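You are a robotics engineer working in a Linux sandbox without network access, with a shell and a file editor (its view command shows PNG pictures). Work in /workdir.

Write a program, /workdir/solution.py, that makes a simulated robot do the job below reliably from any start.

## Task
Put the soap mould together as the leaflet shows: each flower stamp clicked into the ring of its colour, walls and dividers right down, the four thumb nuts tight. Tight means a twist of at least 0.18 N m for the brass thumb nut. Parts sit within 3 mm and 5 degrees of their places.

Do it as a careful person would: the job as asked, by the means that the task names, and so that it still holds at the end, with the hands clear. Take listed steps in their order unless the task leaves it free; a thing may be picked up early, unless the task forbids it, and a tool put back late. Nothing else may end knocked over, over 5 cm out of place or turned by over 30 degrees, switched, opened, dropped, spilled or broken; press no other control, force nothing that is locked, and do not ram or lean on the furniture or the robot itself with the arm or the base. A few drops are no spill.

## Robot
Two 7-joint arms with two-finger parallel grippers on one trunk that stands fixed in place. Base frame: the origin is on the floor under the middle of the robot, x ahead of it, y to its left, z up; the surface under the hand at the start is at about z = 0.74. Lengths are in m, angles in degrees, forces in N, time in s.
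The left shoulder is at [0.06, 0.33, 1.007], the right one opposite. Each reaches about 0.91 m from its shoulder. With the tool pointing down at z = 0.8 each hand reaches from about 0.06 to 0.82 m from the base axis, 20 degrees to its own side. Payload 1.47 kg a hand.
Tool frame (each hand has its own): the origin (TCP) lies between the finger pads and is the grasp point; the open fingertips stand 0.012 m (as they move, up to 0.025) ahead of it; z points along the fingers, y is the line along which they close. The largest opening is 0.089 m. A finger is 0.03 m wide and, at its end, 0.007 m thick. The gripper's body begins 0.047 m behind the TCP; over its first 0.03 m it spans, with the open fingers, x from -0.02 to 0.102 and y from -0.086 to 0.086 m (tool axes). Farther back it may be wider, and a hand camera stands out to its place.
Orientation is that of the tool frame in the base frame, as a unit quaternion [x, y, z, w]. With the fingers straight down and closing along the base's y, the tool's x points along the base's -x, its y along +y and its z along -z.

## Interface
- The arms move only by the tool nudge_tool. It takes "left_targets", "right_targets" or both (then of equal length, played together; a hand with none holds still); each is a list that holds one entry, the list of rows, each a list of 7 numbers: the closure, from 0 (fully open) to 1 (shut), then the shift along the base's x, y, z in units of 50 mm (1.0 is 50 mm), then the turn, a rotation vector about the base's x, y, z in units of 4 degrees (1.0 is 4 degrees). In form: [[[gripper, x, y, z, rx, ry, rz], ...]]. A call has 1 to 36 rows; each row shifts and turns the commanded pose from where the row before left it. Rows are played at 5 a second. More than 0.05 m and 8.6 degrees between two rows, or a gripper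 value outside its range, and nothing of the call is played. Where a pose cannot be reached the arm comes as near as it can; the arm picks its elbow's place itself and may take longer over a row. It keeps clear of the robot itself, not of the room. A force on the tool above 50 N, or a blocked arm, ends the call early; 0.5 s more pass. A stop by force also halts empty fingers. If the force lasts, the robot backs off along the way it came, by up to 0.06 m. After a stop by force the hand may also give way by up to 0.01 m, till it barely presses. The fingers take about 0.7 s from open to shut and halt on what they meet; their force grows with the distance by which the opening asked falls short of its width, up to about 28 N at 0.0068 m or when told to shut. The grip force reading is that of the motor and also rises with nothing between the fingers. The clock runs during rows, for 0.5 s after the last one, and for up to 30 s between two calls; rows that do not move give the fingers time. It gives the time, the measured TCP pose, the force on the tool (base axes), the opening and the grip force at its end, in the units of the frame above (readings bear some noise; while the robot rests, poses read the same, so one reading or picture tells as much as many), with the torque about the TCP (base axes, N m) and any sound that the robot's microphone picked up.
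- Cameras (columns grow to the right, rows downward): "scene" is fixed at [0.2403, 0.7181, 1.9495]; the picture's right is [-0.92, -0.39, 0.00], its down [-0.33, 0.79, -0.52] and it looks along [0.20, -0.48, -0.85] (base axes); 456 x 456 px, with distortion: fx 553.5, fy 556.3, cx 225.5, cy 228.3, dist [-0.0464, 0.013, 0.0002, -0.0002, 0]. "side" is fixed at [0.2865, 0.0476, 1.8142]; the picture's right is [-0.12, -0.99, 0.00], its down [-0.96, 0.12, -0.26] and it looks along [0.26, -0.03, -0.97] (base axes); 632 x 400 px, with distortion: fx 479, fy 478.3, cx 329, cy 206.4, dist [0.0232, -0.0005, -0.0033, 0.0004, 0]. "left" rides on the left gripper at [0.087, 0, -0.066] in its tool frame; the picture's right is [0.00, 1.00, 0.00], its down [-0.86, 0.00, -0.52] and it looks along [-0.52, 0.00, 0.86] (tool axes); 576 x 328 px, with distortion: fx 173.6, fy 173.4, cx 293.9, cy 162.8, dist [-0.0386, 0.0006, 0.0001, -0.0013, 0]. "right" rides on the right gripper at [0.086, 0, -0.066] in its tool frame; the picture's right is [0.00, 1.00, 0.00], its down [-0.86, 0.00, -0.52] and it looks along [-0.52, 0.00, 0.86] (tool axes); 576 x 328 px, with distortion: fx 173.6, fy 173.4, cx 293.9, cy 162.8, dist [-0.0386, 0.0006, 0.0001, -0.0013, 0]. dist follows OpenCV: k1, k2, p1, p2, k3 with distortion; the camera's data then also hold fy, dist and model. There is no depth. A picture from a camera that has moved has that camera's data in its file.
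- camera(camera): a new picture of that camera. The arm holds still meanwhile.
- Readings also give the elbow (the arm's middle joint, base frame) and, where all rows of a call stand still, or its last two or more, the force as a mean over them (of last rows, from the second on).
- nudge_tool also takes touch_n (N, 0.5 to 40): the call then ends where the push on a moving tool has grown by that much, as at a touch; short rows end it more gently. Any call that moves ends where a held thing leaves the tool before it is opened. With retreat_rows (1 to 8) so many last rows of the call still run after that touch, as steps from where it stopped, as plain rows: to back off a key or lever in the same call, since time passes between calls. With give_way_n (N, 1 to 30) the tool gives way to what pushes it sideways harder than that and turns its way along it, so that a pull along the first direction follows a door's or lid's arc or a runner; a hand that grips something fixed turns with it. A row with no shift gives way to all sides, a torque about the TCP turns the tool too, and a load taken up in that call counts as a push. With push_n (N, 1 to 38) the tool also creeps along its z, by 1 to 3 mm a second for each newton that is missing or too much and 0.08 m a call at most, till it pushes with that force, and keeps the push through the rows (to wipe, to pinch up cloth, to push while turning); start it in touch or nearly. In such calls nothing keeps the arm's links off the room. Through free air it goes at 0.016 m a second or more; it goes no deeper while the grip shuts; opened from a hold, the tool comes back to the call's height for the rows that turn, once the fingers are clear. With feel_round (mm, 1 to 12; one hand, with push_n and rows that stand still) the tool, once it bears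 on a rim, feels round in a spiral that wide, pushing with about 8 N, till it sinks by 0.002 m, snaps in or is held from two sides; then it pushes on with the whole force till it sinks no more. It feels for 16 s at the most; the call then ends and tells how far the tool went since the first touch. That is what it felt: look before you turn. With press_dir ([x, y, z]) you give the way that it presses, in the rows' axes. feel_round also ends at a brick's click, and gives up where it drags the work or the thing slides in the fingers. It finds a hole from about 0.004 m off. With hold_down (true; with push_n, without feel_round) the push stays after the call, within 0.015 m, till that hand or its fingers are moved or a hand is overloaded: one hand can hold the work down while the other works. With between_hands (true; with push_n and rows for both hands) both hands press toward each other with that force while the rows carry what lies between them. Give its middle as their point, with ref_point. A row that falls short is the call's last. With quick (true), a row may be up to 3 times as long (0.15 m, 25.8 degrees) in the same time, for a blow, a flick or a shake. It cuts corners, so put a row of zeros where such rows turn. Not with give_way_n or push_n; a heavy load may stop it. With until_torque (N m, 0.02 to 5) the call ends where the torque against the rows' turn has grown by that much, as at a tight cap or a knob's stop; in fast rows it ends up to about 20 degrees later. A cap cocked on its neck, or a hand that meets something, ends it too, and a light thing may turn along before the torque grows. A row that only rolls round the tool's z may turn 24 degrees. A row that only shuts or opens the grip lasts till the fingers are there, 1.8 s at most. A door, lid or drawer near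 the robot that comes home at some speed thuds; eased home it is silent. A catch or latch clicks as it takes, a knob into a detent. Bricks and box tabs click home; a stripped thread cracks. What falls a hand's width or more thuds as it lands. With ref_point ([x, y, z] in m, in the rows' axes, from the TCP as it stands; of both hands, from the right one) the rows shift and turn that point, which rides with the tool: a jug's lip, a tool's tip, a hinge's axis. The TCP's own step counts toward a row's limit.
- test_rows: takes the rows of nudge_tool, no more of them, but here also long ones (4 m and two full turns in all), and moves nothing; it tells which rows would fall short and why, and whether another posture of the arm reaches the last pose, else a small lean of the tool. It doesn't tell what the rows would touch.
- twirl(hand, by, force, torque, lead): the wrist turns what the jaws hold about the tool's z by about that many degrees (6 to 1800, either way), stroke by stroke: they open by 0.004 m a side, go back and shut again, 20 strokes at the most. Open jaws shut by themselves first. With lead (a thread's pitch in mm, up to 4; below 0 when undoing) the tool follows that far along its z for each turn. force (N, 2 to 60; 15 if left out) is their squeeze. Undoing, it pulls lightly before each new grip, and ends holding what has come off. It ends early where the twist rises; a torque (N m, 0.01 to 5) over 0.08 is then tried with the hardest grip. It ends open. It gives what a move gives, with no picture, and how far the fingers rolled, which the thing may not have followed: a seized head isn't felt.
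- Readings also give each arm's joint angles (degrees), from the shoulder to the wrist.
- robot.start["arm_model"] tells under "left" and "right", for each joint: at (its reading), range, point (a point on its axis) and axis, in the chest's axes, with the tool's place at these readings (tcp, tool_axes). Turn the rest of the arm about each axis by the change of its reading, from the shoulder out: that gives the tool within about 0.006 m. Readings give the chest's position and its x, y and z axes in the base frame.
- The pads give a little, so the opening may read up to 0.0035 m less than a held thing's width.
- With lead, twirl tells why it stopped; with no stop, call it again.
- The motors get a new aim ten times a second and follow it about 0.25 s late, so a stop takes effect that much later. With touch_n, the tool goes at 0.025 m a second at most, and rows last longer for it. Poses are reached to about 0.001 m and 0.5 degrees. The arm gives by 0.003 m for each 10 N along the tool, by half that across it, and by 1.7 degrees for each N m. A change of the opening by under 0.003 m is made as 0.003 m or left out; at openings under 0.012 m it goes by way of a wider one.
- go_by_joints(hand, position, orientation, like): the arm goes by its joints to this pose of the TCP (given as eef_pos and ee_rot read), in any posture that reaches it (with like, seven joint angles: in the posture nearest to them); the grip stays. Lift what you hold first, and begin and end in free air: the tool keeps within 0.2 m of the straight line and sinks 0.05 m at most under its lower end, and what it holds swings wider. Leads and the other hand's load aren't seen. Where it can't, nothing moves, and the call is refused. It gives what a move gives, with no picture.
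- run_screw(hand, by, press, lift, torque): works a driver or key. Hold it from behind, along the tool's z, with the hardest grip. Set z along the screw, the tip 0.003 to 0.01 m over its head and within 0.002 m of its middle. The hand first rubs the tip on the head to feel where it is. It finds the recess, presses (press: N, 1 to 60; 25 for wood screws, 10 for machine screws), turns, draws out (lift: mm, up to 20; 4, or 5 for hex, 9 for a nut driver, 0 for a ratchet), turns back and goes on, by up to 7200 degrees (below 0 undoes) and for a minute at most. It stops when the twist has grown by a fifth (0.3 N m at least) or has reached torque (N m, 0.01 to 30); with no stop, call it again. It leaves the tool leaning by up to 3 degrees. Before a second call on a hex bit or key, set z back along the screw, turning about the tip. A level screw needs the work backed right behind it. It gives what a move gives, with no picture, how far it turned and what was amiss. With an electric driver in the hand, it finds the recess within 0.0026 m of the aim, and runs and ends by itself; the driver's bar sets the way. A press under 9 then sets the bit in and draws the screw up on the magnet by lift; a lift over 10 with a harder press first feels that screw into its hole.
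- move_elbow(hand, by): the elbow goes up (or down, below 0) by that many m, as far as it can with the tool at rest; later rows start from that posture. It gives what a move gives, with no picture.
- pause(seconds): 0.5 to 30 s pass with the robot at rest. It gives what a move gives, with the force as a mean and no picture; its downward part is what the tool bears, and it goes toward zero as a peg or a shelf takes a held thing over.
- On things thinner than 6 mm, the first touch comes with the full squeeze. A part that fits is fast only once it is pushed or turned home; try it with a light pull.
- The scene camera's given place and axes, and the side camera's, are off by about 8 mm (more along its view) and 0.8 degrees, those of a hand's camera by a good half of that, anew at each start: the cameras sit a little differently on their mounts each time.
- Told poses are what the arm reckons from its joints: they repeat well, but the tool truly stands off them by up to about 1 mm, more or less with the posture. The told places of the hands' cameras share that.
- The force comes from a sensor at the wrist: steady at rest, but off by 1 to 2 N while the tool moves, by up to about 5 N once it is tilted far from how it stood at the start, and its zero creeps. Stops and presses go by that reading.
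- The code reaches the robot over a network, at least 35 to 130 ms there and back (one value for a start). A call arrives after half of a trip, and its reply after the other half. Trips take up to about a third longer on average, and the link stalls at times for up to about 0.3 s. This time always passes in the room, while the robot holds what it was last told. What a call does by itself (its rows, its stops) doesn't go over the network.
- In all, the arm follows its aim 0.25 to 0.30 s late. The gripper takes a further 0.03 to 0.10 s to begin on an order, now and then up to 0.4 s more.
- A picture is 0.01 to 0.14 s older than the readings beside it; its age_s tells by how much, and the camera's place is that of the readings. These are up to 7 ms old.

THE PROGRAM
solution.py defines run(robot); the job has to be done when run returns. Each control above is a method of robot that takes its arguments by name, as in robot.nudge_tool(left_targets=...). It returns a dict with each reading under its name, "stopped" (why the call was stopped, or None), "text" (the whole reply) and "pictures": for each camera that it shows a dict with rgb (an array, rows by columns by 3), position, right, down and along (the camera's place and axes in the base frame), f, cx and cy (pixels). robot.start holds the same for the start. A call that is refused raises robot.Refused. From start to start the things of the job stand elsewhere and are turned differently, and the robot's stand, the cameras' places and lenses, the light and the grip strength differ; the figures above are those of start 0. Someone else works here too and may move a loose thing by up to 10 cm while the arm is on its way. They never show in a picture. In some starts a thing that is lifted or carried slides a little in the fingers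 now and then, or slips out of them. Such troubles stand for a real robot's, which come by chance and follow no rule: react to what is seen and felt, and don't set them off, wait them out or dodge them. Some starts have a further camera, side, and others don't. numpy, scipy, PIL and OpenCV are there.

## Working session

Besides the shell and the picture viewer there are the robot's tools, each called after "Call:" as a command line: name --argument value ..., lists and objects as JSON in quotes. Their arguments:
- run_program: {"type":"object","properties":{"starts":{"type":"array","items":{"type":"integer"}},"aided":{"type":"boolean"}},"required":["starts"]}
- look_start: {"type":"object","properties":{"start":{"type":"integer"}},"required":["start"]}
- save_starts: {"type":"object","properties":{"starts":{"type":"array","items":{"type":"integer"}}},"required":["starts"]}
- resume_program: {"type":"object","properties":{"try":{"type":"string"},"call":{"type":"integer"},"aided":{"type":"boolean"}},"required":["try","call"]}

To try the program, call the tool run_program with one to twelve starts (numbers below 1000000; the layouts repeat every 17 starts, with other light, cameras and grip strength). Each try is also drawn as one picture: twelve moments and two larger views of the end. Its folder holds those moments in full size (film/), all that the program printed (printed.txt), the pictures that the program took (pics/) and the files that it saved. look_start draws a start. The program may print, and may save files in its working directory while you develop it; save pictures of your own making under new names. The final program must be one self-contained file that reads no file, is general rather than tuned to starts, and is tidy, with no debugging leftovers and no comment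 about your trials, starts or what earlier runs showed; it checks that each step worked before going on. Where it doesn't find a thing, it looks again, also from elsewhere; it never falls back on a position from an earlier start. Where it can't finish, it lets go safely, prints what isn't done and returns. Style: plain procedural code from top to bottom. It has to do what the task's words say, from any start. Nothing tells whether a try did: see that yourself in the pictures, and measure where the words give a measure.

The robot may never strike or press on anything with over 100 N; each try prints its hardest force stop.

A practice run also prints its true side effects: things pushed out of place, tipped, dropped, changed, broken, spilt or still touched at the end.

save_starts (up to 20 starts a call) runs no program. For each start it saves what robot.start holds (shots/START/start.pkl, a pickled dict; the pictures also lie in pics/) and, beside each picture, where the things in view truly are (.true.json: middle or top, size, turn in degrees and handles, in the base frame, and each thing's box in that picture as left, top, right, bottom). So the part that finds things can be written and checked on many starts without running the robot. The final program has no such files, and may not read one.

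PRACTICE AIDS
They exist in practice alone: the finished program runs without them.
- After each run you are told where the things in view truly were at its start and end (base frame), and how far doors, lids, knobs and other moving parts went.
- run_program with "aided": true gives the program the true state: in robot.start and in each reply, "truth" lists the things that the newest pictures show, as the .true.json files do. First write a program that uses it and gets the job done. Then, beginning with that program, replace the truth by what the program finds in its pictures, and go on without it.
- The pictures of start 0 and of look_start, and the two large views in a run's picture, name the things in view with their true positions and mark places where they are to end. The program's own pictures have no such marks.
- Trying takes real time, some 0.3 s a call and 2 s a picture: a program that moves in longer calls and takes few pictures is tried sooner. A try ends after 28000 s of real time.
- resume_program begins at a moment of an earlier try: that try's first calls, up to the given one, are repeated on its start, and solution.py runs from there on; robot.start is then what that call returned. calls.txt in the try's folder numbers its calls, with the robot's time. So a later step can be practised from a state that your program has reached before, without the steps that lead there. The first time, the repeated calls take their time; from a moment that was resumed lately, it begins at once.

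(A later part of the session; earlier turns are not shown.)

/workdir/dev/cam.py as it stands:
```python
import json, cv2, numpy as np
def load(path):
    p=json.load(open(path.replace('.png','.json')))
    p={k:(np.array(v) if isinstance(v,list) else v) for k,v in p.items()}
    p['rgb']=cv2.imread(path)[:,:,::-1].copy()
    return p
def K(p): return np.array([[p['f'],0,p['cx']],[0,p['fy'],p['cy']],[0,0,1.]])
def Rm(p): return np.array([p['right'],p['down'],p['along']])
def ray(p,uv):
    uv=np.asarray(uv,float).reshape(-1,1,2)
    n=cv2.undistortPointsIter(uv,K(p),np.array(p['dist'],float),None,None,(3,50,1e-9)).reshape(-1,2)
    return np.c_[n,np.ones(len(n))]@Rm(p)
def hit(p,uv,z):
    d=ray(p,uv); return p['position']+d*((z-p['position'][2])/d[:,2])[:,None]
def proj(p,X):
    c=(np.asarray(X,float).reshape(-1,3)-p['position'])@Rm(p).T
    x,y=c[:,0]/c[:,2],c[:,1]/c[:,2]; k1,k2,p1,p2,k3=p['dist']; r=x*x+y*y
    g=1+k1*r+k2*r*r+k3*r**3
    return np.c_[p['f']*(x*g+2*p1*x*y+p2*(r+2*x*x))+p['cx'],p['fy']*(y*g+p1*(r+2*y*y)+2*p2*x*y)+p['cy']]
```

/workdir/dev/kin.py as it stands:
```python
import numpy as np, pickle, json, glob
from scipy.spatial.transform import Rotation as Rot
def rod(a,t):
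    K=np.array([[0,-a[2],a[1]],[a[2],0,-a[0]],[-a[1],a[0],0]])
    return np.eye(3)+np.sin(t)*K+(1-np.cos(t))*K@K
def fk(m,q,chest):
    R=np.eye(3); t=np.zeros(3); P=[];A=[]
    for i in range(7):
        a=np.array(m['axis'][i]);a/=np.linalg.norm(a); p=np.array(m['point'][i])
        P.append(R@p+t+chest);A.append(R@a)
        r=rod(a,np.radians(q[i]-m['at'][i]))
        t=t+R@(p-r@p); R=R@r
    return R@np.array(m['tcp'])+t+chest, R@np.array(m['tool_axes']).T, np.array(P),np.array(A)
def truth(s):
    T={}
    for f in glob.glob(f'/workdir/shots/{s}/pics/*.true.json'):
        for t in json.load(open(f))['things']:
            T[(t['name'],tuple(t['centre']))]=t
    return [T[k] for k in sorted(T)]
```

```bash
cd /workdir && ls runs/007*/ . ; cat runs/007*/printed.txt | sed 's/  */ /g' | awk 'NR%3==0' | cut -c1-170
```

```text
.:
dev
pics
runs
shots
solution.py
start0

runs/007_start12/:
calls.txt
film
film.png
log.pkl
pics
printed.txt
solution.py
left [ 0.659 -0.003 0.88 ] 20 [-0.1 0.5 0.3] [0.3 0.1 0. ] None [28.9, 50.8, 0.5, 55.9, -0.6, 73.6, -130.6]
left [0.593 0.004 0.93 ] 110 [0.1 0.1 0.4] [-0.1 0.2 0.2] None [43.1, 48.3, -16.9, 52.4, 3.3, 92.4, -39.6]
left [ 0.547 -0.045 0.88 ] 200 [-0.2 0.7 -0.2] [-0. 0.2 -0.1] None [60.0, 35.9, -29.6, 86.2, 19.1, 63.1, 46.2]
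left [ 0.613 -0.052 0.88 ] 290 [-0.4 -0.1 0.1] [-0. -0.3 -0. ] None [58.1, 53.5, -43.0, 62.7, 34.5, 75.4, 129.4]
right [ 0.603 -0.024 0.88 ] -20 [-0.8 0. -0.5] [0. 0.1 0.2] None [28.3, 34.3, 1.5, 83.9, -0.8, 61.9, -130.3]
right [ 0.593 -0.052 0.88 ] -110 [-0. -0.2 0. ] [0. 0.2 0. ] None [41.3, 30.8, -17.2, 90.9, 10.1, 59.9, -48.7]
right [ 0.603 -0.024 0.88 ] -200 [0.1 0.4 0.2] [-0. -0.1 0.1] None [52.0, 38.1, -30.7, 83.2, 20.5, 64.3, 37.6]
right [0.593 0.004 0.88 ] -250 [ 0.2 -0.3 -0.4] [-0.2 0.1 -0. ] None [58.7, 41.7, -37.8, 80.5, 26.2, 66.9, 87.6]
left [0.371 0.307 0.835] -13.0 [ 1. 0.1 -0.8] [-0.2 0. -0.2] None [16.0, -17.3, -12.7, 158.7, -5.7, 38.3, 175.1]
left [0.345 0.262 0.855] 77.0 [ 0.2 0.3 -0.7] [-0.2 -0.1 -0.2] None [58.4, -35.3, -48.0, 159.6, -33.5, 50.7, -64.3]
left [0.305 0.159 0.835] 167.0 [ 0.4 0.1 -0.1] [-0. -0.2 -0.3] None [52.0, -21.4, -18.7, 161.5, -10.8, 39.3, 29.6]
left [0.596 0.262 0.835] 14.0 [ 0.2 -0.5 0.1] [ 0. -0.2 0.1] None [28.4, 24.1, -23.0, 110.3, 12.4, 47.8, -167.0]
left [0.515 0.299 0.835] 194.0 [ 0.4 -0.4 -0.1] [-0.5 -0.1 0. ] None [62.9, 17.4, -60.2, 129.4, 22.6, 43.8, 1.3]
left [0.574 0.226 0.855] 284.0 [ 0.2 -0.6 0.6] [ 0. -0.2 0.2] None [69.6, 38.4, -67.4, 110.8, 41.6, 59.8, 87.8]
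left [0.671 0.235 0.835] 14.0 [-0.9 -0.2 0.2] [0.2 0. 0.4] None [19.9, 37.2, -14.2, 87.9, 10.1, 56.2, -162.8]
left [0.591 0.271 0.835] 194.0 [ 0.1 0.2 -0.8] [-0. -0. -0.1] None [51.1, 31.8, -50.1, 110.4, 30.8, 52.2, -0.5]
left [0.45 0.33 1. ] 180 [-0.5 0.6 0.2] [0. 0.1 0. ] None [123.9, 26.2, -131.9, 127.6, 20.2, 71.8, -17.7]
right [ 0.641 -0.24 0.835] 89.0 [ 0.7 -0.4 0.3] [-0.1 -0.1 0.4] None [43.7, 39.1, -43.3, 96.1, 30.9, 57.3, 80.4]
right [ 0.585 -0.309 0.835] 269.0 [0.1 0.4 0.3] [-0. -0.2 0.2] None [23.5, 21.5, -22.6, 113.9, 11.2, 46.4, -94.7]
right [ 0.524 -0.395 0.8 ] 81.0 [ 0.5 -1.3 1.5] [ 0.1 -0.2 0.1] None [43.3, 24.1, -52.1, 127.3, 29.6, 41.0, 69.7]
right [ 0.557 -0.418 0.82 ] 171.0 [ 0. -0.2 0.1] [-0.1 -0.1 -0.2] None [21.8, 21.7, -33.3, 119.2, 17.0, 43.6, -12.9]
right [ 0.65 -0.451 0.8 ] 261.0 [-0.2 -0.7 -0.4] [ 0.2 -0. 0.1] None [1.7, 37.7, -16.3, 94.1, 13.0, 50.1, -100.9]
right [ 0.36 -0.045 0.95 ] -60 [0.7 0.3 1.2] [-0. -0. -0.1] None [155.2, 21.9, -117.4, 129.0, 21.8, 63.2, -94.1]
right [ 0.345 -0.019 0.8 ] -240 [ 0.2 -0.8 -0.4] [-0. -0. -0.3] None [127.5, 50.8, -83.2, 133.5, 62.7, 59.8, 64.1]
right [ 0.375 -0.174 0.8 ] -240 [ 0.5 -1.2 -0.6] [-0.1 -0.2 -0.3] None [121.6, 49.0, -92.4, 147.7, 63.4, 57.2, 41.3]
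left [0.45 0.03 1.03] 270 [ 0.4 -0.1 0.9] [0. 0.1 0.3] None [123.6, 23.6, -115.5, 131.2, 85.1, 80.7, 62.6]
right [ 0.45 -0.1 0.93] -90 [-0.3 0. -0.4] [-0.1 -0.2 0.2] None [130.3, 4.9, -100.9, 124.3, 5.6, 56.6, -63.9]
right [ 0.45 -0.1 0.93] -180 [0.2 0.2 0.8] [-0.1 0.2 0.1] None [118.1, 24.3, -94.6, 122.6, 27.4, 62.6, 9.4]
right [ 0.45 -0.1 0.93] -180 [0.2 0.2 0.9] [-0.1 0.2 0.2] None [118.1, 24.2, -94.6, 122.6, 27.4, 62.5, 9.4]
```

```bash
cd /workdir && python3 - <<'E'
import pickle,cv2,numpy as np
L=pickle.load(open('runs/007_start12/log.pkl','rb'))
print([(i,t[:5],h[0]) for i,(t,h,r) in enumerate(L)])
G=[r for t,h,r in L if t=='gripper']; F=[r for t,h,r in L if t=='fingers']
ims=[cv2.resize(r['pictures']['left']['rgb'][::-1,::-1,::-1][:,128:448],None,fx=1.5,fy=1.5,interpolation=cv2.INTER_CUBIC) for r in [G[0],G[4],G[5],G[7],G[9]]]
ims.append(cv2.resize(F[3]['pictures']['right']['rgb'][::-1,::-1,::-1][:,128:448],None,fx=1.5,fy=1.5,interpolation=cv2.INTER_CUBIC))
cv2.imwrite('dev/v.png',np.vstack([np.hstack(ims[:3]),np.hstack(ims[3:])]))
print(G[0].keys())
E
```

```text
[(0, 'board', 'l'), (1, 'board', 'l'), (2, 'board', 'l'), (3, 'board', 'l'), (4, 'board', 'l'), (5, 'board', 'l'), (6, 'board', 'l'), (7, 'board', 'l'), (8, 'board', 'l'), (9, 'board', 'l'), (10, 'board', 'l'), (11, 'board', 'l'), (12, 'board', 'r'), (13, 'board', 'r'), (14, 'board', 'r'), (15, 'board', 'r'), (16, 'board', 'r'), (17, 'board', 'r'), (18, 'board', 'r'), (19, 'board', 'r'), (20, 'board', 'r'), (21, 'board', 'r'), (22, 'board', 'r'), (23, 'board', 'r'), (24, 'longs', 'l'), (25, 'longs', 'l'), (26, 'longs', 'l'), (27, 'longs', 'l'), (28, 'longs', 'l'), (29, 'longs', 'l'), (30, 'longs', 'l'), (31, 'longs', 'l'), (32, 'longd', 'l'), (33, 'longd', 'l'), (34, 'longd', 'l'), (35, 'longd', 'l'),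 (36, 'longd', 'l'), (37, 'longd', 'l'), (38, 'longd', 'l'), (39, 'longd', 'l'), (40, 'cross', 'l'), (41, 'cross', 'l'), (42, 'cross', 'l'), (43, 'cross', 'l'), (44, 'cross', 'l'), (45, 'cross', 'l'), (46, 'cross', 'l'), (47, 'cross', 'l'), (48, 'bluee', 'r'), (49, 'bluee', 'r'), (50, 'bluee', 'r'), (51, 'bluee', 'r'), (52, 'bluee', 'r'), (53, 'bluee', 'r'), (54, 'bluee', 'r'), (55, 'bluee', 'r'), (56, 'woode', 'r'), (57, 'woode', 'r'), (58, 'woode', 'r'), (59, 'woode', 'r'), (60, 'woode', 'r'), (61, 'woode', 'r'), (62, 'woode', 'r'), (63, 'woode', 'r'), (64, 'small', 'r'), (65, 'small', 'r'), (66, 'small', 'r'), (67, 'small', 'r'), (68, 'small', 'r'), (69, 'small', 'r'), (70, 'gripp', 'l'), (71, 'finge', 'r'), (72, 'gripp', 'l'), (73, 'finge', 'r'), (74, 'gripp', 'l'), (75, 'finge', 'r'), (76, 'gripp', 'l'), (77, 'finge', 'r'), (78, 'gripp', 'l'), (79, 'finge', 'r'), (80, 'gripp', 'l'), (81, 'finge', 'r'), (82, 'gripp', 'l'), (83, 'finge', 'r'), (84, 'gripp', 'l'), (85, 'finge', 'r'), (86, 'gripp', 'l'), (87, 'finge', 'r'), (88, 'gripp', 'l'), (89, 'finge', 'r')]
dict_keys(['stopped', 'text', 'taken', 'truth', 'pictures'])
```

View /workdir/dev/v.png

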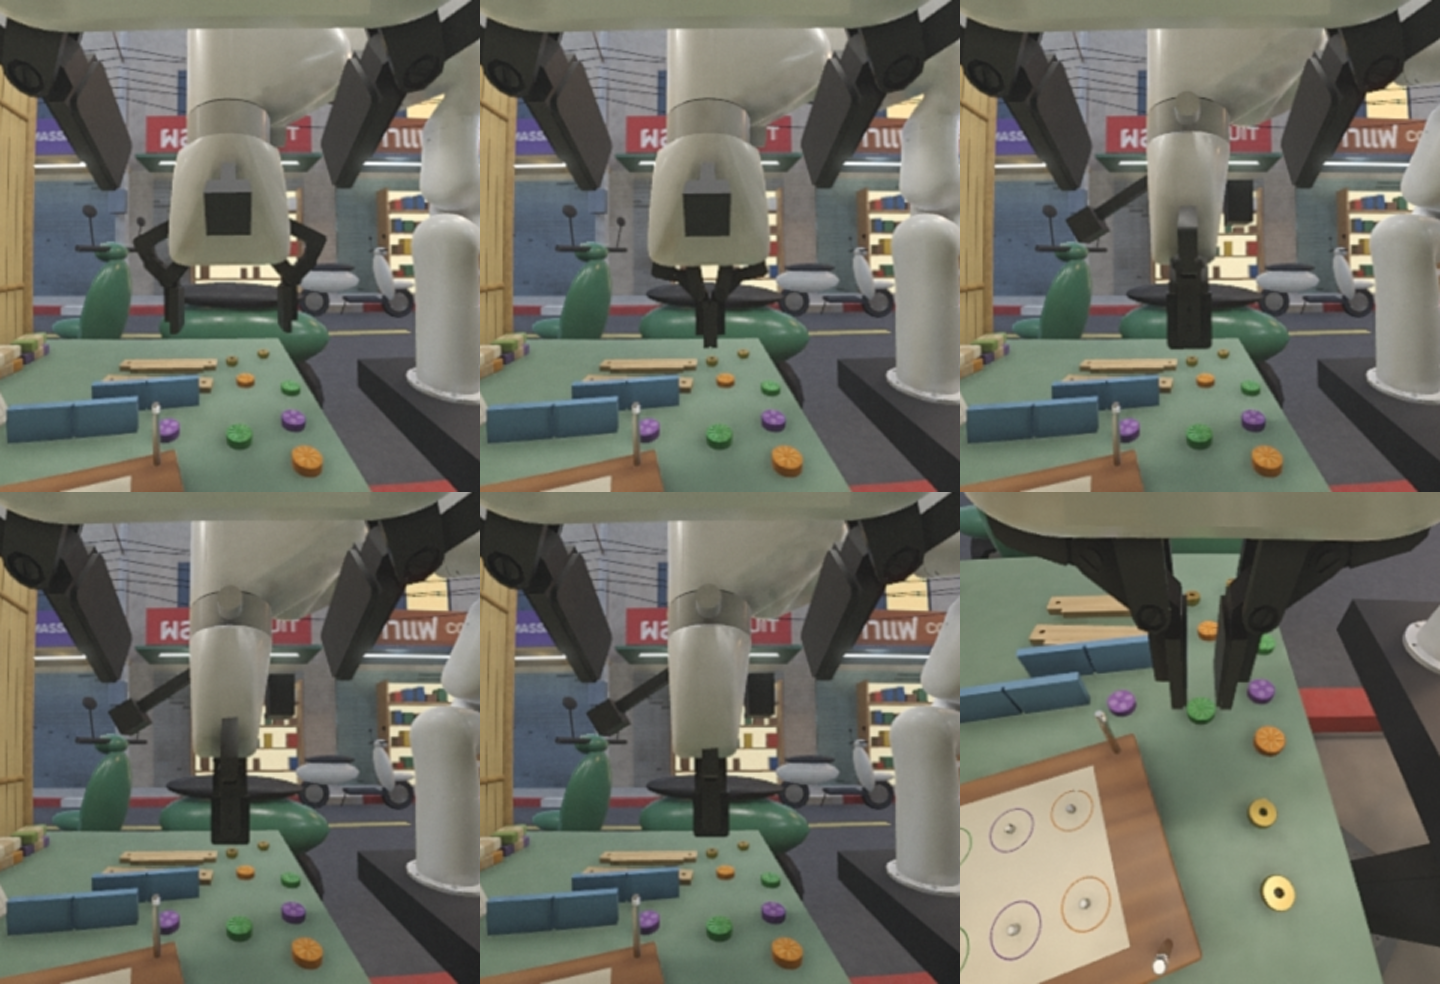

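```bash
cd /workdir && cat > dev/ortho.py <<'E'
import pickle,cv2,numpy as np
from cam import *
def ortho(p,c,yaw,z,w,h,res):
    u=np.array([np.cos(np.radians(yaw)),np.sin(np.radians(yaw))]); v=np.array([-u[1],u[0]])
    a,b=np.meshgrid(np.arange(-w/2,w/2,res),-np.arange(-h/2,h/2,res))
    X=np.dstack([c[0]+a*u[0]+b*v[0],c[1]+a*u[1]+b*v[1],0*a+z])
    uv=proj(p,X).astype(np.float32).reshape(*a.shape,2)
    return cv2.remap(p['rgb'][:,:,::-1],uv[...,0],uv[...,1],cv2.INTER_CUBIC)
def grid(im,w,h,res,step=0.01):
    im=im.copy()
    for k in range(-20,21):
        x=int(round((w/2+k*step)/res)); y=int(round((h/2-k*step)/res))
        cv2.line(im,(x,0),(x,12 if k%5==0 else 6),(0,0,255)); cv2.line(im,(0,y),(12 if k%5==0 else 6,y),(0,0,255))
    return im
E
cd dev && python3 - <<'E'
from ortho import *
L=pickle.load(open('../runs/007_start12/log.pkl','rb'))
P=lambda i:L[i][2]['pictures'][L[i][1]]
res=0.00025
ims=[grid(ortho(P(0),[.603,-.024],20,.756,.28,.22,res),.28,.22,res),
 grid(ortho(P(28),[.338,.233],-93,.785,.28,.04,res),.28,.04,res),
 grid(ortho(P(52),[.586,-.279],9,.785,.28,.03,res),.28,.03,res),
 grid(ortho(P(57),[.587,-.423],1,.752,.28,.07,res),.28,.07,res)]
cv2.imwrite('v.png',np.vstack(ims))
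E
```

```text
(no output)
```

View /workdir/dev/v.png

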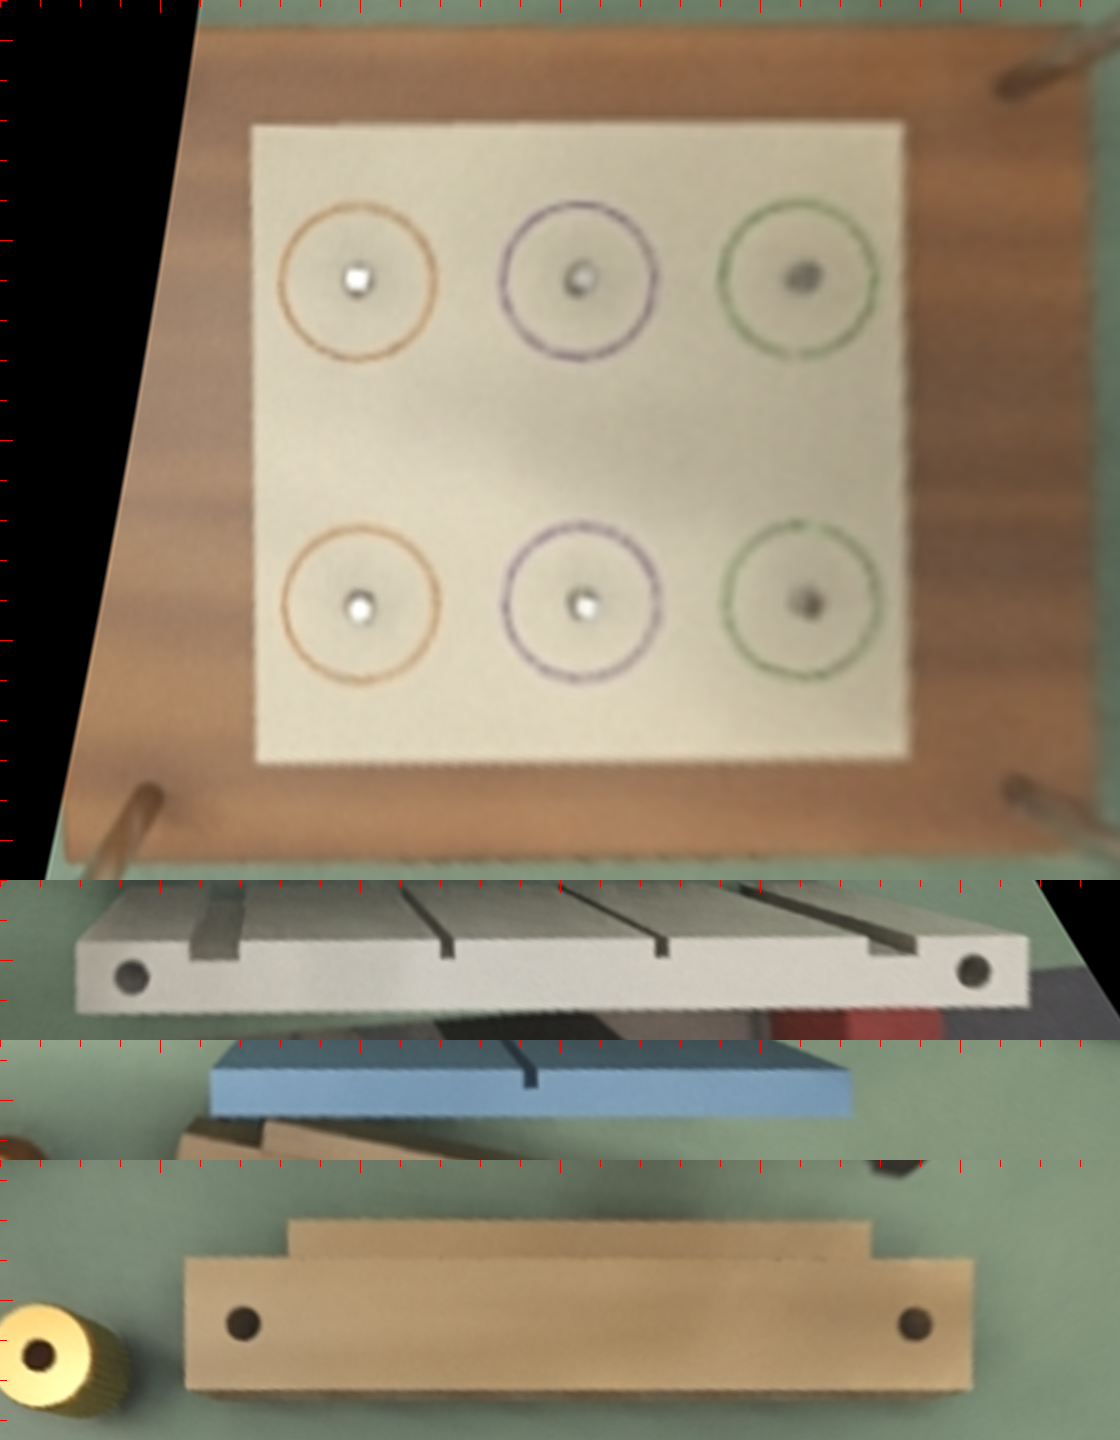

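```bash
cd /workdir && cat > dev/core.py <<'E'
import numpy as np, cv2
from scipy.spatial.transform import Rotation as Rot
from scipy.spatial import cKDTree

D=dict(bl=.130,bw=.105,bt=.016,sl=.0815,sw=.080,sz=0.,rx=.0555,ry=.040,rr=.0195,stx=.108,sty=.0875,str=.004,sth=.070,
  wl=.122,wt=.009,wh=.045,whx=.108,why=0.,whr=.0045,gx=.087,gw=.0063,gd=.005,kx=.0275,kw=.0018,kd=.005,
  el=.083,et=.006,eh=.045,ekw=.0018,ekd=.005,
  cl=.1025,cw=.017,ch=.012,chx=.0875,chy=0.,chr=.0045,lipl=.076,lipw=.010,liph=.012,
  ll=.0855,lt=.0015,lh=.045,lnx=.0275,lnw=.002,lnd=.0225,xl=.083,xt=.0015,xh=.045,xnw=.002,xnd=.0225,
  pr=.017,ph=.012,nr=.013,nh=.016,nbr=.004)

def pose(x=0.,y=0.,z=0.,yaw=0.):
    T=np.eye(4); c,s=np.cos(np.radians(yaw)),np.sin(np.radians(yaw))
    T[:2,:2]=[[c,-s],[s,c]]; T[:3,3]=x,y,z
    return T
def twist(v):
    T=np.eye(4); T[:3,:3]=Rot.from_rotvec(v[3:]).as_matrix(); T[:3,3]=v[:3]
    return T
def untwist(T): return np.r_[T[:3,3],Rot.from_matrix(T[:3,:3]).as_rotvec()]
def apply(T,P): return np.asarray(P)@T[:3,:3].T+T[:3,3]
def yaw_of(T): return np.degrees(np.arctan2(T[1,0],T[0,0]))
inv=np.linalg.inv

STEP,LINE=0,1
def line(a,b,n,kind=STEP):
    a,b=np.array(a,float),np.array(b,float); L=np.linalg.norm(b-a)
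    m=min(.0015/L,.35)
    s=np.linspace(m,1-m,n)[:,None] if n>1 else np.array([[.5]])
    return np.c_[a+(b-a)*s,np.tile((b-a)/L,(n,1)),np.full(n,kind)]
def circle(c,r,n,kind=STEP):
    t=np.arange(n)*2*np.pi/n
    return np.c_[c[0]+r*np.cos(t),c[1]+r*np.sin(t),c[2]+0*t,-np.sin(t),np.cos(t),0*t,np.full(n,kind)]
def prism(outline,lo,hi,upright=False):
    f=(lambda p,h:(p[0],h,p[1])) if upright else (lambda p,h:(p[0],p[1],h))
    E=[]; cnt=lambda L:int(np.clip((L+.00137)/.0033,2,60))
    for a,b in zip(outline,outline[1:]+outline[:1]):
        L=np.hypot(a[0]-b[0],a[1]-b[1])
        E+=[line(f(a,lo),f(b,lo),cnt(L)),line(f(a,hi),f(b,hi),cnt(L)),line(f(a,lo),f(a,hi),cnt(hi-lo))]
    return E
def notched(L,T,cuts):
    o=[(-L,-T),(L,-T),(L,T)]
    for x,w,d in sorted(cuts,reverse=True): o+=[(x+w,T),(x+w,T-d),(x-w,T-d),(x-w,T)]
    return o+[(-L,T)]
def notched_boxes(L,T,cuts):
    xs=[-L]+[v for x,w,d in sorted(cuts) for v in (x-w,x+w)]+[L]
    return [(-L,-T,L,T-max(c[2] for c in cuts))]+[(a,-T,b,T) for a,b in zip(xs[::2],xs[1::2])]
def shapes(D):
    g=type('d',(),D); M={}
    def put(k,E,boxes=(),cyl=()):
        M[k]=dict(edges=np.vstack([np.c_[e,np.full(len(e),i)] for i,e in enumerate(E)]),boxes=np.array(boxes,float).reshape(-1,6),cyl=np.array(cyl,float).reshape(-1,5))
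    rect=lambda a,b:[(-a,-b),(a,-b),(a,b),(-a,b)]
    o=rect(g.sl,g.sw)
    put('board',prism(rect(g.bl,g.bw),-g.bt,0)+[line((*a,g.sz),(*b,g.sz),50) for a,b in zip(o,o[1:]+o[:1])]
        +[circle((i*g.rx,j*g.ry,g.sz),g.rr,32,LINE) for i in(-1,0,1) for j in(-1,1)],
        [(-g.bl,-g.bw,-g.bt,g.bl,g.bw,0)],[(i*g.stx,j*g.sty,g.str,0,g.sth) for i in(-1,1) for j in(-1,1)])
    cuts=[(-g.gx,g.gw,g.gd),(-g.kx,g.kw,g.kd),(g.kx,g.kw,g.kd),(g.gx,g.gw,g.gd)]
    put('side',prism(notched(g.wl,g.wt,cuts),0,g.wh)+[circle((i*g.whx,g.why,g.wh),g.whr,16) for i in(-1,1)],
        [(a,b,0,c,d,g.wh) for a,b,c,d in notched_boxes(g.wl,g.wt,cuts)])
    cuts=[(0,g.ekw,g.ekd)]
    put('end',prism(notched(g.el,g.et,cuts),0,g.eh),[(a,b,0,c,d,g.eh) for a,b,c,d in notched_boxes(g.el,g.et,cuts)])
    w=g.cw; o=[(-g.cl,-w),(g.cl,-w),(g.cl,w),(g.lipl,w),(g.lipl,w+g.lipw),(-g.lipl,w+g.lipw),(-g.lipl,w),(-g.cl,w)]
    put('bar',prism(o,0,g.ch)+[circle((i*g.chx,g.chy,g.ch),g.chr,16) for i in(-1,1)],[(-g.cl,-w,0,g.cl,w,g.ch),(-g.lipl,0,0,g.lipl,w+g.lipw,g.ch)])
    for k,L,T,H,cuts,s in (('long',g.ll,g.lt,g.lh,[(-g.lnx,g.lnw,g.lnd),(g.lnx,g.lnw,g.lnd)],1),('cross',g.xl,g.xt,g.xh,[(0,g.xnw,g.xnd)],-1)):
        put(k,prism([(x,H/2+s*z) for x,z in notched(L,H/2,cuts)],-T,T,True),
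            [(a,-T,H/2+min(s*b,s*d),c,T,H/2+max(s*b,s*d)) for a,b,c,d in notched_boxes(L,H/2,cuts)])
    put('stamp',[circle((0,0,g.ph),g.pr,40),circle((0,0,0),g.pr,40)],cyl=[(0,0,g.pr,0,g.ph)])
    put('nut',[circle((0,0,g.nh),g.nr,32),circle((0,0,0),g.nr,32),circle((0,0,g.nh),g.nbr,16)],cyl=[(0,0,g.nr,0,g.nh)])
    return M
M=shapes(D)
MOUNT={'left':np.eye(4),'right':np.eye(4)}

def make_shot(p,hand):
    T=np.eye(4); T[:3,:3]=Rot.from_matrix(np.array([p['right'],p['down'],p['along']]).T).as_matrix(); T[:3,3]=p['position']
    return dict(hand=hand,img=p['rgb'].astype(np.float32),told=T,slip=np.eye(4),f=np.array([p['f'],p['fy']]),c=np.array([p['cx'],p['cy']]),dist=p['dist'])
def eye(s): return s['told']@MOUNT[s['hand']]@s['slip']
def pixels(s,C):
    z=np.maximum(C[:,2],1e-4); x,y=C[:,0]/z,C[:,1]/z; k1,k2,p1,p2,k3=s['dist']; r=np.minimum(x*x+y*y,6)
    g=1+r*(k1+r*(k2+r*k3))
    return np.c_[x*g+2*p1*x*y+p2*(r+2*x*x),y*g+p1*(r+2*y*y)+2*p2*x*y]*s['f']+s['c']
def project(s,P): return pixels(s,apply(inv(eye(s)),P))

def hidden(P,o,bodies,margin=0.):
    out=np.zeros(len(P),bool)
    for b in bodies:
        Ti=inv(b['T']); m=M[b['kind']]; a=apply(Ti,o); d=apply(Ti,P)-a; d[np.abs(d)<1e-9]=1e-9
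        for x in m['boxes']:
            t0,t1=(x[:3]+1e-4-a)/d,(x[3:]-1e-4-a)/d
            lo,hi=np.minimum(t0,t1).max(1),np.maximum(t0,t1).min(1)
            out|=(lo<hi)&(lo<1)&(hi>0)
        for x,y,r,z0,z1 in m['cyl']:
            e=a[:2]-(x,y); A=(d[:,:2]**2).sum(1); B=d[:,:2]@e; q=B*B-A*(e@e-(r-1e-4)**2); w=np.sqrt(np.maximum(q,0))
            t0,t1=(z0+1e-4-a[2])/d[:,2],(z1-1e-4-a[2])/d[:,2]
            lo,hi=np.maximum((-B-w)/A,np.minimum(t0,t1)),np.minimum((-B+w)/A,np.maximum(t0,t1))
            out|=(q>0)&(lo<hi)&(lo<1)&(hi>0)
    return out
def outline(b,o,m=None):
    m=m or M[b['kind']]; E=[m['edges']]; a=apply(inv(b['T']),o)
    for i,(x,y,r,z0,z1) in enumerate(m['cyl']):
        t=np.arctan2(a[1]-y,a[0]-x); dt=np.arccos(min(1,r/max(1e-6,np.hypot(a[0]-x,a[1]-y))))
        for sg in(-1,1):
            c=(x+r*np.cos(t+sg*dt),y+r*np.sin(t+sg*dt)); n=int((z1-z0+.0007)/.004)
            E.append(np.c_[line((*c,z0),(*c,z1),n),np.full(n,1000+2*i+(sg>0))])
    return np.vstack(E)
def gripper_mask(s):
    if 'mask' not in s:
        dark=(cv2.GaussianBlur(s['img'].max(2),(0,0),1)<75).astype(np.uint8); dark[:185]=0
        dark=cv2.morphologyEx(dark,cv2.MORPH_OPEN,np.ones((5,5),np.uint8)); dark[305:]=1
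        n,lab=cv2.connectedComponents(dark)
        s['mask']=cv2.dilate((lab==lab[-1,0]).astype(np.uint8),np.ones((9,9),np.uint8))>0
    return s['mask']
def visible(s,b,scene,gap=3.):
    Te=eye(s); o=Te[:3,3]; E=outline(b,o); Tc=inv(Te)@b['T']
    C=apply(Tc,E[:,:3]); uv=pixels(s,C); t=pixels(s,C+1e-4*E[:,3:6]@Tc[:3,:3].T)-uv
    L=np.linalg.norm(t,axis=1)+1e-9; t/=L[:,None]; h,w=s['img'].shape[:2]
    ok=(C[:,2]>.02)&(uv>3).all(1)&(uv<(w-4,h-4)).all(1)&(L>.2e-4*s['f'][0]/np.maximum(C[:,2],.02))
    i=np.flatnonzero(ok); px=np.rint(uv[i]).astype(int)
    i=i[~gripper_mask(s)[px[:,1],px[:,0]]]
    i=i[~hidden(apply(b['T'],E[i,:3]),o,scene)]
    if len(i)>1:
        a,c=cKDTree(uv[i]).query_pairs(gap+4,output_type='ndarray').T; a,c=i[a],i[c]; d=uv[c]-uv[a]
        bad=(E[a,7]!=E[c,7])&(np.abs((t[a]*t[c]).sum(1))>.9)&(np.abs(d[:,0]*t[a,1]-d[:,1]*t[a,0])<gap)&(np.abs(d[:,0]*t[a,1]-d[:,1]*t[a,0])>.3)
        i=np.setdiff1d(i,np.r_[a[bad],c[bad]])
    return i,E[i],uv[i],np.c_[-t[i,1],t[i,0]]
def seek(s,uv,n,kind,reach):
    k=np.arange(-reach-2.5,reach+2.6,.5,dtype=np.float32); t=np.c_[n[:,1],-n[:,0]]; prof=0
    for a in(-.8,0,.8):
        q=((uv+a*t)[:,None]+k[None,:,None]*n[:,None]).astype(np.float32)
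        prof=prof+cv2.remap(s['img'],q[...,0],q[...,1],cv2.INTER_CUBIC,borderMode=cv2.BORDER_REPLICATE)/3
    step=np.linalg.norm(prof[:,6:-2]+prof[:,5:-3]-prof[:,3:-5]-prof[:,2:-6],axis=2)/3
    dip=np.maximum((prof[:,8:]+prof[:,:-8]-prof[:,3:-5]-prof[:,5:-3]).sum(2),0)/5
    g=np.where(kind[:,None]==LINE,dip,step); k=k[5:-5]; mid=g[:,1:-1]
    score=mid*((mid>=g[:,:-2])&(mid>g[:,2:]))*np.exp(-(k/reach)**2)
    j=score.argmax(1); r=np.arange(len(j)); a,b,c=g[r,j],g[r,j+1],g[r,j+2]
    return k[j]+.25*(a-c)/np.minimum(a-2*b+c,-1e-6),np.where(score[r,j]>0,b,0)
def measure(s,b,scene,reach):
    i,E,uv,n=visible(s,b,scene)
    if len(i)==0: return None
    off,g=seek(s,uv,n,E[:,6],reach); k=g>5
    return dict(s=s,b=b,i=i[k],P=E[k,:3],id=E[k,7],at=(uv+n*off[:,None])[k],n=n[k],sigma=np.hypot(.15,3/g[k]),seen=len(i))
def draw(s,bodies,scene,sc=3,reach=2):
    im=cv2.resize(s['img'][:,:,::-1].clip(0,255).astype(np.uint8),None,fx=sc,fy=sc,interpolation=cv2.INTER_CUBIC)
    for b in bodies:
        i,E,uv,n=visible(s,b,scene)
        if not len(i): continue
        off,g=seek(s,uv,n,E[:,6],reach)
        for p,o,gg in zip(uv,off,g):
            cv2.circle(im,tuple(np.rint(((p+.5)*sc-.5)*16).astype(int)),16,(255,0,0) if gg<=5 else (0,255,0) if abs(o)<.5 else (0,0,255),-1,cv2.LINE_AA,4)
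    return im
E
cat > dev/geom.py <<'E'
import pickle,sys,core
from core import *
from kin import truth
np.set_printoptions(precision=2,suppress=True,linewidth=170)
L=pickle.load(open('../runs/007_start12/log.pkl','rb'))
shots=[dict(make_shot(r['pictures'][h],h),tag=t) for t,h,r in L[:70]]
B=[]
for t in truth(12):
    x,y,z=t['centre']; a=t['yaw']; n=t['name']
    if 'board' in n: B.append(dict(kind='board',T=pose(x,y,.756,a)))
    elif 'side' in n: B.append(dict(kind='side',T=pose(x,y,.74,a)))
    elif 'end' in n: B.append(dict(kind='end',T=pose(x,y,.74,a)))
    elif 'bar' in n: B.append(dict(kind='bar',T=pose(x,y,.74,a+90)@pose(0,-.005)))
    elif 'long div' in n: B.append(dict(kind='long',T=pose(x,y,.748,a)))
    elif 'cross' in n: B.append(dict(kind='cross',T=pose(x,y,.748,a)))
    else: B.append(dict(kind='stamp',T=pose(x,y,.74,a)))
from cam import hit
p=L[77][2]['pictures']['right']
for u,v in ((1263,811),(1277,892)):
    q=hit(p,[575-(128+(u-960)/1.5),327-(v-492)/1.5],.756)[0]; B.append(dict(kind='nut',T=pose(q[0],q[1],.74,0)))
def solve(shots,bodies,free,reach,slip):
    obs=[o for s in shots for b in bodies if np.linalg.norm(b['T'][:3,3]-s['told'][:3,3])<.26 for o in [measure(s,b,B,reach)] if o and len(o['i'])]
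    idx={}; n=0; prior=[]
    for h in MOUNT: idx[h]=n; n+=6; prior+=[.005]*3+[.01]*3
    for s in shots: idx[id(s)]=n; n+=6; prior+=[slip]*3+[slip*2]*3
    for b in bodies: idx[id(b)]=n; n+=6; prior+=[.05,.05,1e-7 if b['kind'] not in('board','long','cross') else .001]+([.01,1e-6] if b['kind'] in('long','cross') else [1e-6]*2)+[.1 if b['kind'] not in('stamp','nut') else 1e-6]
    n0=n; n+=len(free); prior+=[.002]*len(free); prior=np.array(prior)
    Mk=[shapes({**D,k:D[k]+1e-6}) for k in free]
    for o in obs:
        e=eye(o['s'])[:3,3]; o['dP']={}
        for j,m in enumerate(Mk):
            kd=o['b']['kind']
            if np.array_equal(m[kd]['edges'],M[kd]['edges']) and np.array_equal(m[kd]['cyl'],M[kd]['cyl']): continue
            o['dP'][j]=(outline(o['b'],e,m[kd])[o['i'],:3]-o['P'])/1e-6
    for it in range(4):
        H=np.diag(1/prior**2); g=np.zeros(n); R=[]
        for s in shots: g[idx[id(s)]:idx[id(s)]+6]-=untwist(s['slip'])/prior[idx[id(s)]:idx[id(s)]+6]**2
        for o in obs:
            s,b=o['s'],o['b']; Tc=inv(eye(s))@b['T']; C=apply(Tc,o['P']); uv=pixels(s,C)
            r=((o['at']-uv)*o['n']).sum(1); G=np.stack([((pixels(s,C+d)-uv)*o['n']).sum(1)/1e-5 for d in np.eye(3)*1e-5],1)
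            Jc=-np.c_[G,np.cross(C,G)]; Gb=G@Tc[:3,:3]; Jb=np.c_[Gb,np.cross(o['P'],Gb)]
            J=np.c_[Jc,Jc,Jb,np.array([(Gb*d).sum(1) for d in o['dP'].values()]).T.reshape(len(r),-1)]
            ix=np.r_[idx[s['hand']]+np.arange(6),idx[id(s)]+np.arange(6),idx[id(b)]+np.arange(6),n0+np.array(list(o['dP']),int)]
            sg=o['sigma']*max(1,reach/2.); w=1/sg**2/(1+(r/sg/1.5)**2)/3
            H[np.ix_(ix,ix)]+=J.T@(J*w[:,None]); g[ix]+=J.T@(w*r); R.append(r)
        x=np.linalg.solve(H,g)
        for h in MOUNT: MOUNT[h]=MOUNT[h]@twist(x[idx[h]:idx[h]+6])
        for s in shots: s['slip']=s['slip']@twist(x[idx[id(s)]:idx[id(s)]+6])
        for b in bodies: b['T']=b['T']@twist(x[idx[id(b)]:idx[id(b)]+6])
        for j,k in enumerate(free): D[k]+=x[n0+j]
        for o in obs:
            for j,d in o['dP'].items(): o['P']=o['P']+d*x[n0+j]
    M.update(shapes(D)); R=np.abs(np.concatenate(R))
    print(reach,len(R),'med',np.median(R).round(3),'in.5',(R<.5).mean().round(2),[untwist(m)*([1000]*3+[57.3]*3) for m in MOUNT.values()])
    return dict(zip(free,np.sqrt(np.diag(np.linalg.inv(H)))[n0:]))
bd=[b for b in B if b['kind']=='board']
for reach in (12,8,5,3): solve(shots[:24],bd,[] if reach>5 else ['sl','sw','rx','ry','rr','stx','sty'],reach,1e-5)
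for reach in (6,4,3): solve(shots,B,[],reach,1e-4)
for b in B:
    if b['kind'] in('side','end'):
        sc=[]
        for f in(0,1):
            b['T']=b['T']@pose(yaw=180)
            sc.append(sum((np.abs(((o['at']-project(s,apply(b['T'],o['P'])))*o['n']).sum(1))<.7).sum() for s in shots for o in [measure(s,b,B,2)] if o and len(o['i'])))
        if sc[0]>sc[1]: b['T']=b['T']@pose(yaw=180)
        print(b['kind'],sc)
free=[k for k in D if k not in('liph','sth','bt')]
for reach in (3,3,2,2,1.5,1.5): sd=solve(shots,B,free,reach,5e-4)
print(' '.join('%s=%.2f(%.2f)'%(k,D[k]*1000,sd[k]*1000) for k in free))
for b in B: print(b['kind'],b['T'][:3,3]*1000,round(yaw_of(b['T']),2),Rot.from_matrix(b['T'][:3,:3]).as_euler('ZYX',degrees=True)[1:],end='; ')
print(); print('slip sd',np.std([untwist(s['slip']) for s in shots],0)*([1000]*3+[57.3]*3))
pickle.dump((D,MOUNT,shots,B),open('geom.pkl','wb'))
E
cd dev && time python3 geom.py
```

```text
12 12448 med 0.493 in.5 0.51 [array([-1.45, -4.72, -3.71, -0.22,  0.11,  0.64]), array([ 6.61,  0.87, -3.32,  0.38, -0.24, -0.17])]
8 12754 med 0.391 in.5 0.63 [array([-1.28, -4.94, -3.93, -0.31,  0.07,  0.62]), array([ 6.68,  0.79, -3.54,  0.34, -0.23, -0.22])]
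5 12745 med 0.272 in.5 0.79 [array([-1.17, -5.43, -4.47, -0.46,  0.03,  0.67]), array([ 6.71,  0.41, -4.09,  0.22, -0.26, -0.15])]
3 12749 med 0.26 in.5 0.81 [array([-1.07, -5.36, -4.52, -0.45, -0.01,  0.72]), array([ 6.83,  0.37, -4.13,  0.21, -0.3 , -0.11])]
6 32958 med 0.18 in.5 0.82 [array([-1.19, -4.35, -5.02, -0.35,  0.05,  0.55]), array([ 6.48,  1.62, -4.79,  0.33, -0.19, -0.27])]
4 33320 med 0.146 in.5 0.88 [array([-1.15, -4.37, -4.98, -0.36,  0.04,  0.55]), array([ 6.47,  1.57, -4.77,  0.31, -0.19, -0.27])]
3 33004 med 0.134 in.5 0.9 [array([-1.14, -4.39, -4.97, -0.37,  0.04,  0.55]), array([ 6.48,  1.53, -4.76,  0.3 , -0.2 , -0.27])]
end [np.int64(3996), np.int64(4098)]
end [np.int64(4164), np.int64(4279)]
side [np.int64(3354), np.int64(4063)]
side [np.int64(3813), np.int64(4641)]
3 32979 med 0.092 in.5 0.93 [array([-1.15, -4.25, -4.87, -0.35,  0.04,  0.57]), array([ 6.54,  1.54, -4.51,  0.31, -0.22, -0.24])]
3 33038 med 0.088 in.5 0.93 [array([-1.13, -4.25, -4.81, -0.35,  0.03,  0.58]), array([ 6.54,  1.56, -4.5 ,  0.31, -0.23, -0.24])]
2 32935 med 0.086 in.5 0.94 [array([-1.12, -4.25, -4.78, -0.34,  0.03,  0.58]), array([ 6.54,  1.55, -4.46,  0.31, -0.22, -0.24])]
2 32782 med 0.085 in.5 0.94 [array([-1.12, -4.24, -4.78, -0.34,  0.03,  0.59]), array([ 6.55,  1.55, -4.46,  0.31, -0.23, -0.24])]
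1.5 32612 med 0.084 in.5 0.95 [array([-1.11, -4.25, -4.77, -0.34,  0.03,  0.59]), array([ 6.55,  1.55, -4.45,  0.31, -0.23, -0.24])]
1.5 32617 med 0.085 in.5 0.95 [array([-1.12, -4.24, -4.77, -0.34,  0.03,  0.58]), array([ 6.55,  1.55, -4.46,  0.31, -0.23, -0.24])]
bl=129.65(0.09) bw=104.70(0.08) sl=81.24(0.06) sw=79.24(0.06) sz=1.63(0.04) rx=55.02(0.04) ry=40.02(0.03) rr=18.90(0.01) stx=108.01(0.08) sty=87.51(0.06) str=3.87(0.01) wl=122.12(0.07) wt=9.14(0.01) wh=44.83(0.00) whx=107.99(0.07) why=-0.00(0.02) whr=4.31(0.01) gx=86.98(0.05) gw=6.35(0.02) gd=4.98(0.02) kx=27.52(0.03) kw=1.78(0.02) kd=4.99(0.03) el=82.79(0.04) et=6.08(0.01) eh=44.95(0.03) ekw=1.86(0.03) ekd=4.97(0.04) cl=102.61(0.05) cw=17.11(0.01) ch=11.73(0.03) chx=87.48(0.05) chy=-0.01(0.02) chr=4.36(0.01) lipl=75.88(0.05) lipw=9.86(0.02) ll=85.41(0.13) lt=1.58(0.01) lh=45.08(0.11) lnx=27.62(0.06) lnw=1.95(0.04) lnd=23.27(0.13) xl=82.96(0.12) xt=1.57(0.01) xh=45.27(0.10) xnw=2.08(0.07) xnd=22.81(0.12) pr=16.99(0.01) ph=10.89(0.02) nr=12.58(0.03) nh=15.65(0.08) nbr=4.11(0.03)
end [ 586.13 -278.51  740.  ] 9.14 [0. 0.]; end [ 664.06 -210.61  740.  ] 10.34 [-0.  0.]; cross [619.78 278.11 747.53] -66.43 [-0.    0.03]; cross [673.04 301.36 747.53] -66.47 [-0.   0.2]; stamp [ 346.84 -328.7   740.  ] -94.0 [ 0. -0.]; stamp [ 441.18 -205.64  740.  ] -25.0 [ 0. -0.]; long [566.58 254.99 747.69] -66.42 [-0.   -0.06]; side [337.98 232.84 740.  ] -93.25 [ 0. -0.]; side [396.24 293.43 740.  ] 89.93 [-0. -0.]; stamp [ 364.25 -162.68  740.  ] -98.0 [-0. -0.]; stamp [ 425.4  -358.03  740.  ] -84.0 [-0. -0.]; stamp [ 363.08 -237.42  740.  ] -104.0 [-0.  0.]; stamp [ 539.25 -216.99  740.  ] -66.0 [-0.  0.]; board [602.91 -23.17 758.02] 19.96 [0. 0.]; bar [ 586.64 -427.54  740.  ] 1.15 [ 0. -0.]; bar [ 589.93 -344.89  740.  ]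 -2.68 [0. 0.]; nut [381.78 -79.05 740.  ] -0.0 [-0.  0.]; nut [381.43 -11.89 740.  ] -0.0 [0. 0.]; 
slip sd [0.22 0.2  0.2  0.04 0.04 0.03]
real	0m18.660s
user	0m19.146s
sys	0m0.979s
```

```bash
cd /workdir/dev && python3 - <<'E'
s=open('core.py').read()
s=s.replace("""    step=np.linalg.norm(prof[:,6:-2]""","""    top=prof.max((1,2),keepdims=True)+1; prof=(np.maximum(prof,0)/top)**GAMMA*top/GAMMA**.5
    step=np.linalg.norm(prof[:,6:-2]""").replace("STEP,LINE=0,1","STEP,LINE=0,1\nimport os; GAMMA=float(os.environ.get('G',1.6))").replace("bt=.016","bt=.018")
open('core.py','w').write(s)
E
sed -i 's/pose(x,y,.756,a)/pose(x,y,.758,a)/' geom.py
for g in 2.2 1.6; do G=$g python3 geom.py | tail -4 | head -2; done
python3 - <<'E'
import pickle,core
from core import *
d,m,shots,B=pickle.load(open('geom.pkl','rb')); D.update(d); MOUNT.update(m); M.update(shapes(D))
ims=[draw(shots[i],B,B,sc=2)[::-1,::-1][130:,176:-176] for i in (3,33,41,65)]
cv2.imwrite('v.png',np.vstack([np.hstack(ims[:2]),np.hstack(ims[2:])]))
E
```

```text
1.5 32878 med 0.078 in.5 0.94 [array([-1.15, -4.04, -5.06, -0.35,  0.05,  0.57]), array([ 6.5 ,  1.83, -4.88,  0.3 , -0.21, -0.25])]
bl=129.46(0.09) bw=104.58(0.08) sl=81.04(0.06) sw=79.03(0.06) sz=1.39(0.04) rx=54.99(0.04) ry=40.00(0.03) rr=18.89(0.01) stx=107.93(0.08) sty=87.44(0.06) str=3.96(0.01) wl=122.25(0.07) wt=9.02(0.01) wh=44.87(0.05) whx=108.21(0.07) why=-0.00(0.02) whr=4.55(0.01) gx=87.17(0.06) gw=6.51(0.02) gd=5.02(0.02) kx=27.57(0.03) kw=1.98(0.02) kd=5.03(0.03) el=82.89(0.04) et=5.98(0.01) eh=45.36(0.03) ekw=1.99(0.03) ekd=5.02(0.04) cl=102.50(0.05) cw=16.98(0.01) ch=12.20(0.03) chx=87.48(0.04) chy=-0.01(0.01) chr=4.59(0.01) lipl=75.74(0.04) lipw=9.85(0.02) ll=85.44(0.13) lt=1.51(0.01) lh=45.14(0.11) lnx=27.57(0.06) lnw=1.94(0.04) lnd=23.28(0.13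) xl=82.90(0.12) xt=1.49(0.01) xh=44.93(0.10) xnw=2.10(0.06) xnd=22.82(0.12) pr=16.90(0.01) ph=11.37(0.03) nr=12.47(0.02) nh=16.53(0.06) nbr=4.33(0.02)
1.5 33078 med 0.079 in.5 0.95 [array([-1.14, -4.08, -4.99, -0.34,  0.04,  0.57]), array([ 6.51,  1.73, -4.71,  0.31, -0.21, -0.25])]
bl=129.55(0.09) bw=104.63(0.07) sl=81.11(0.06) sw=79.11(0.06) sz=1.54(0.04) rx=54.99(0.04) ry=40.00(0.03) rr=18.89(0.01) stx=107.94(0.08) sty=87.45(0.06) str=3.92(0.01) wl=122.25(0.07) wt=9.08(0.01) wh=44.89(0.05) whx=108.16(0.07) why=-0.01(0.02) whr=4.45(0.01) gx=87.12(0.06) gw=6.44(0.02) gd=5.00(0.02) kx=27.56(0.03) kw=1.89(0.02) kd=5.02(0.03) el=82.85(0.04) et=6.03(0.01) eh=45.16(0.03) ekw=1.93(0.03) ekd=4.99(0.04) cl=102.56(0.05) cw=17.04(0.01) ch=11.98(0.03) chx=87.48(0.04) chy=-0.01(0.01) chr=4.49(0.01) lipl=75.81(0.04) lipw=9.86(0.02) ll=85.41(0.13) lt=1.55(0.01) lh=45.13(0.11) lnx=27.59(0.06) lnw=1.93(0.04) lnd=23.25(0.13) xl=82.91(0.12) xt=1.53(0.01) xh=44.95(0.10) xnw=2.07(0.06) xnd=22.71(0.12) pr=16.95(0.01) ph=11.14(0.02) nr=12.50(0.02) nh=16.35(0.06) nbr=4.23(0.02)
```

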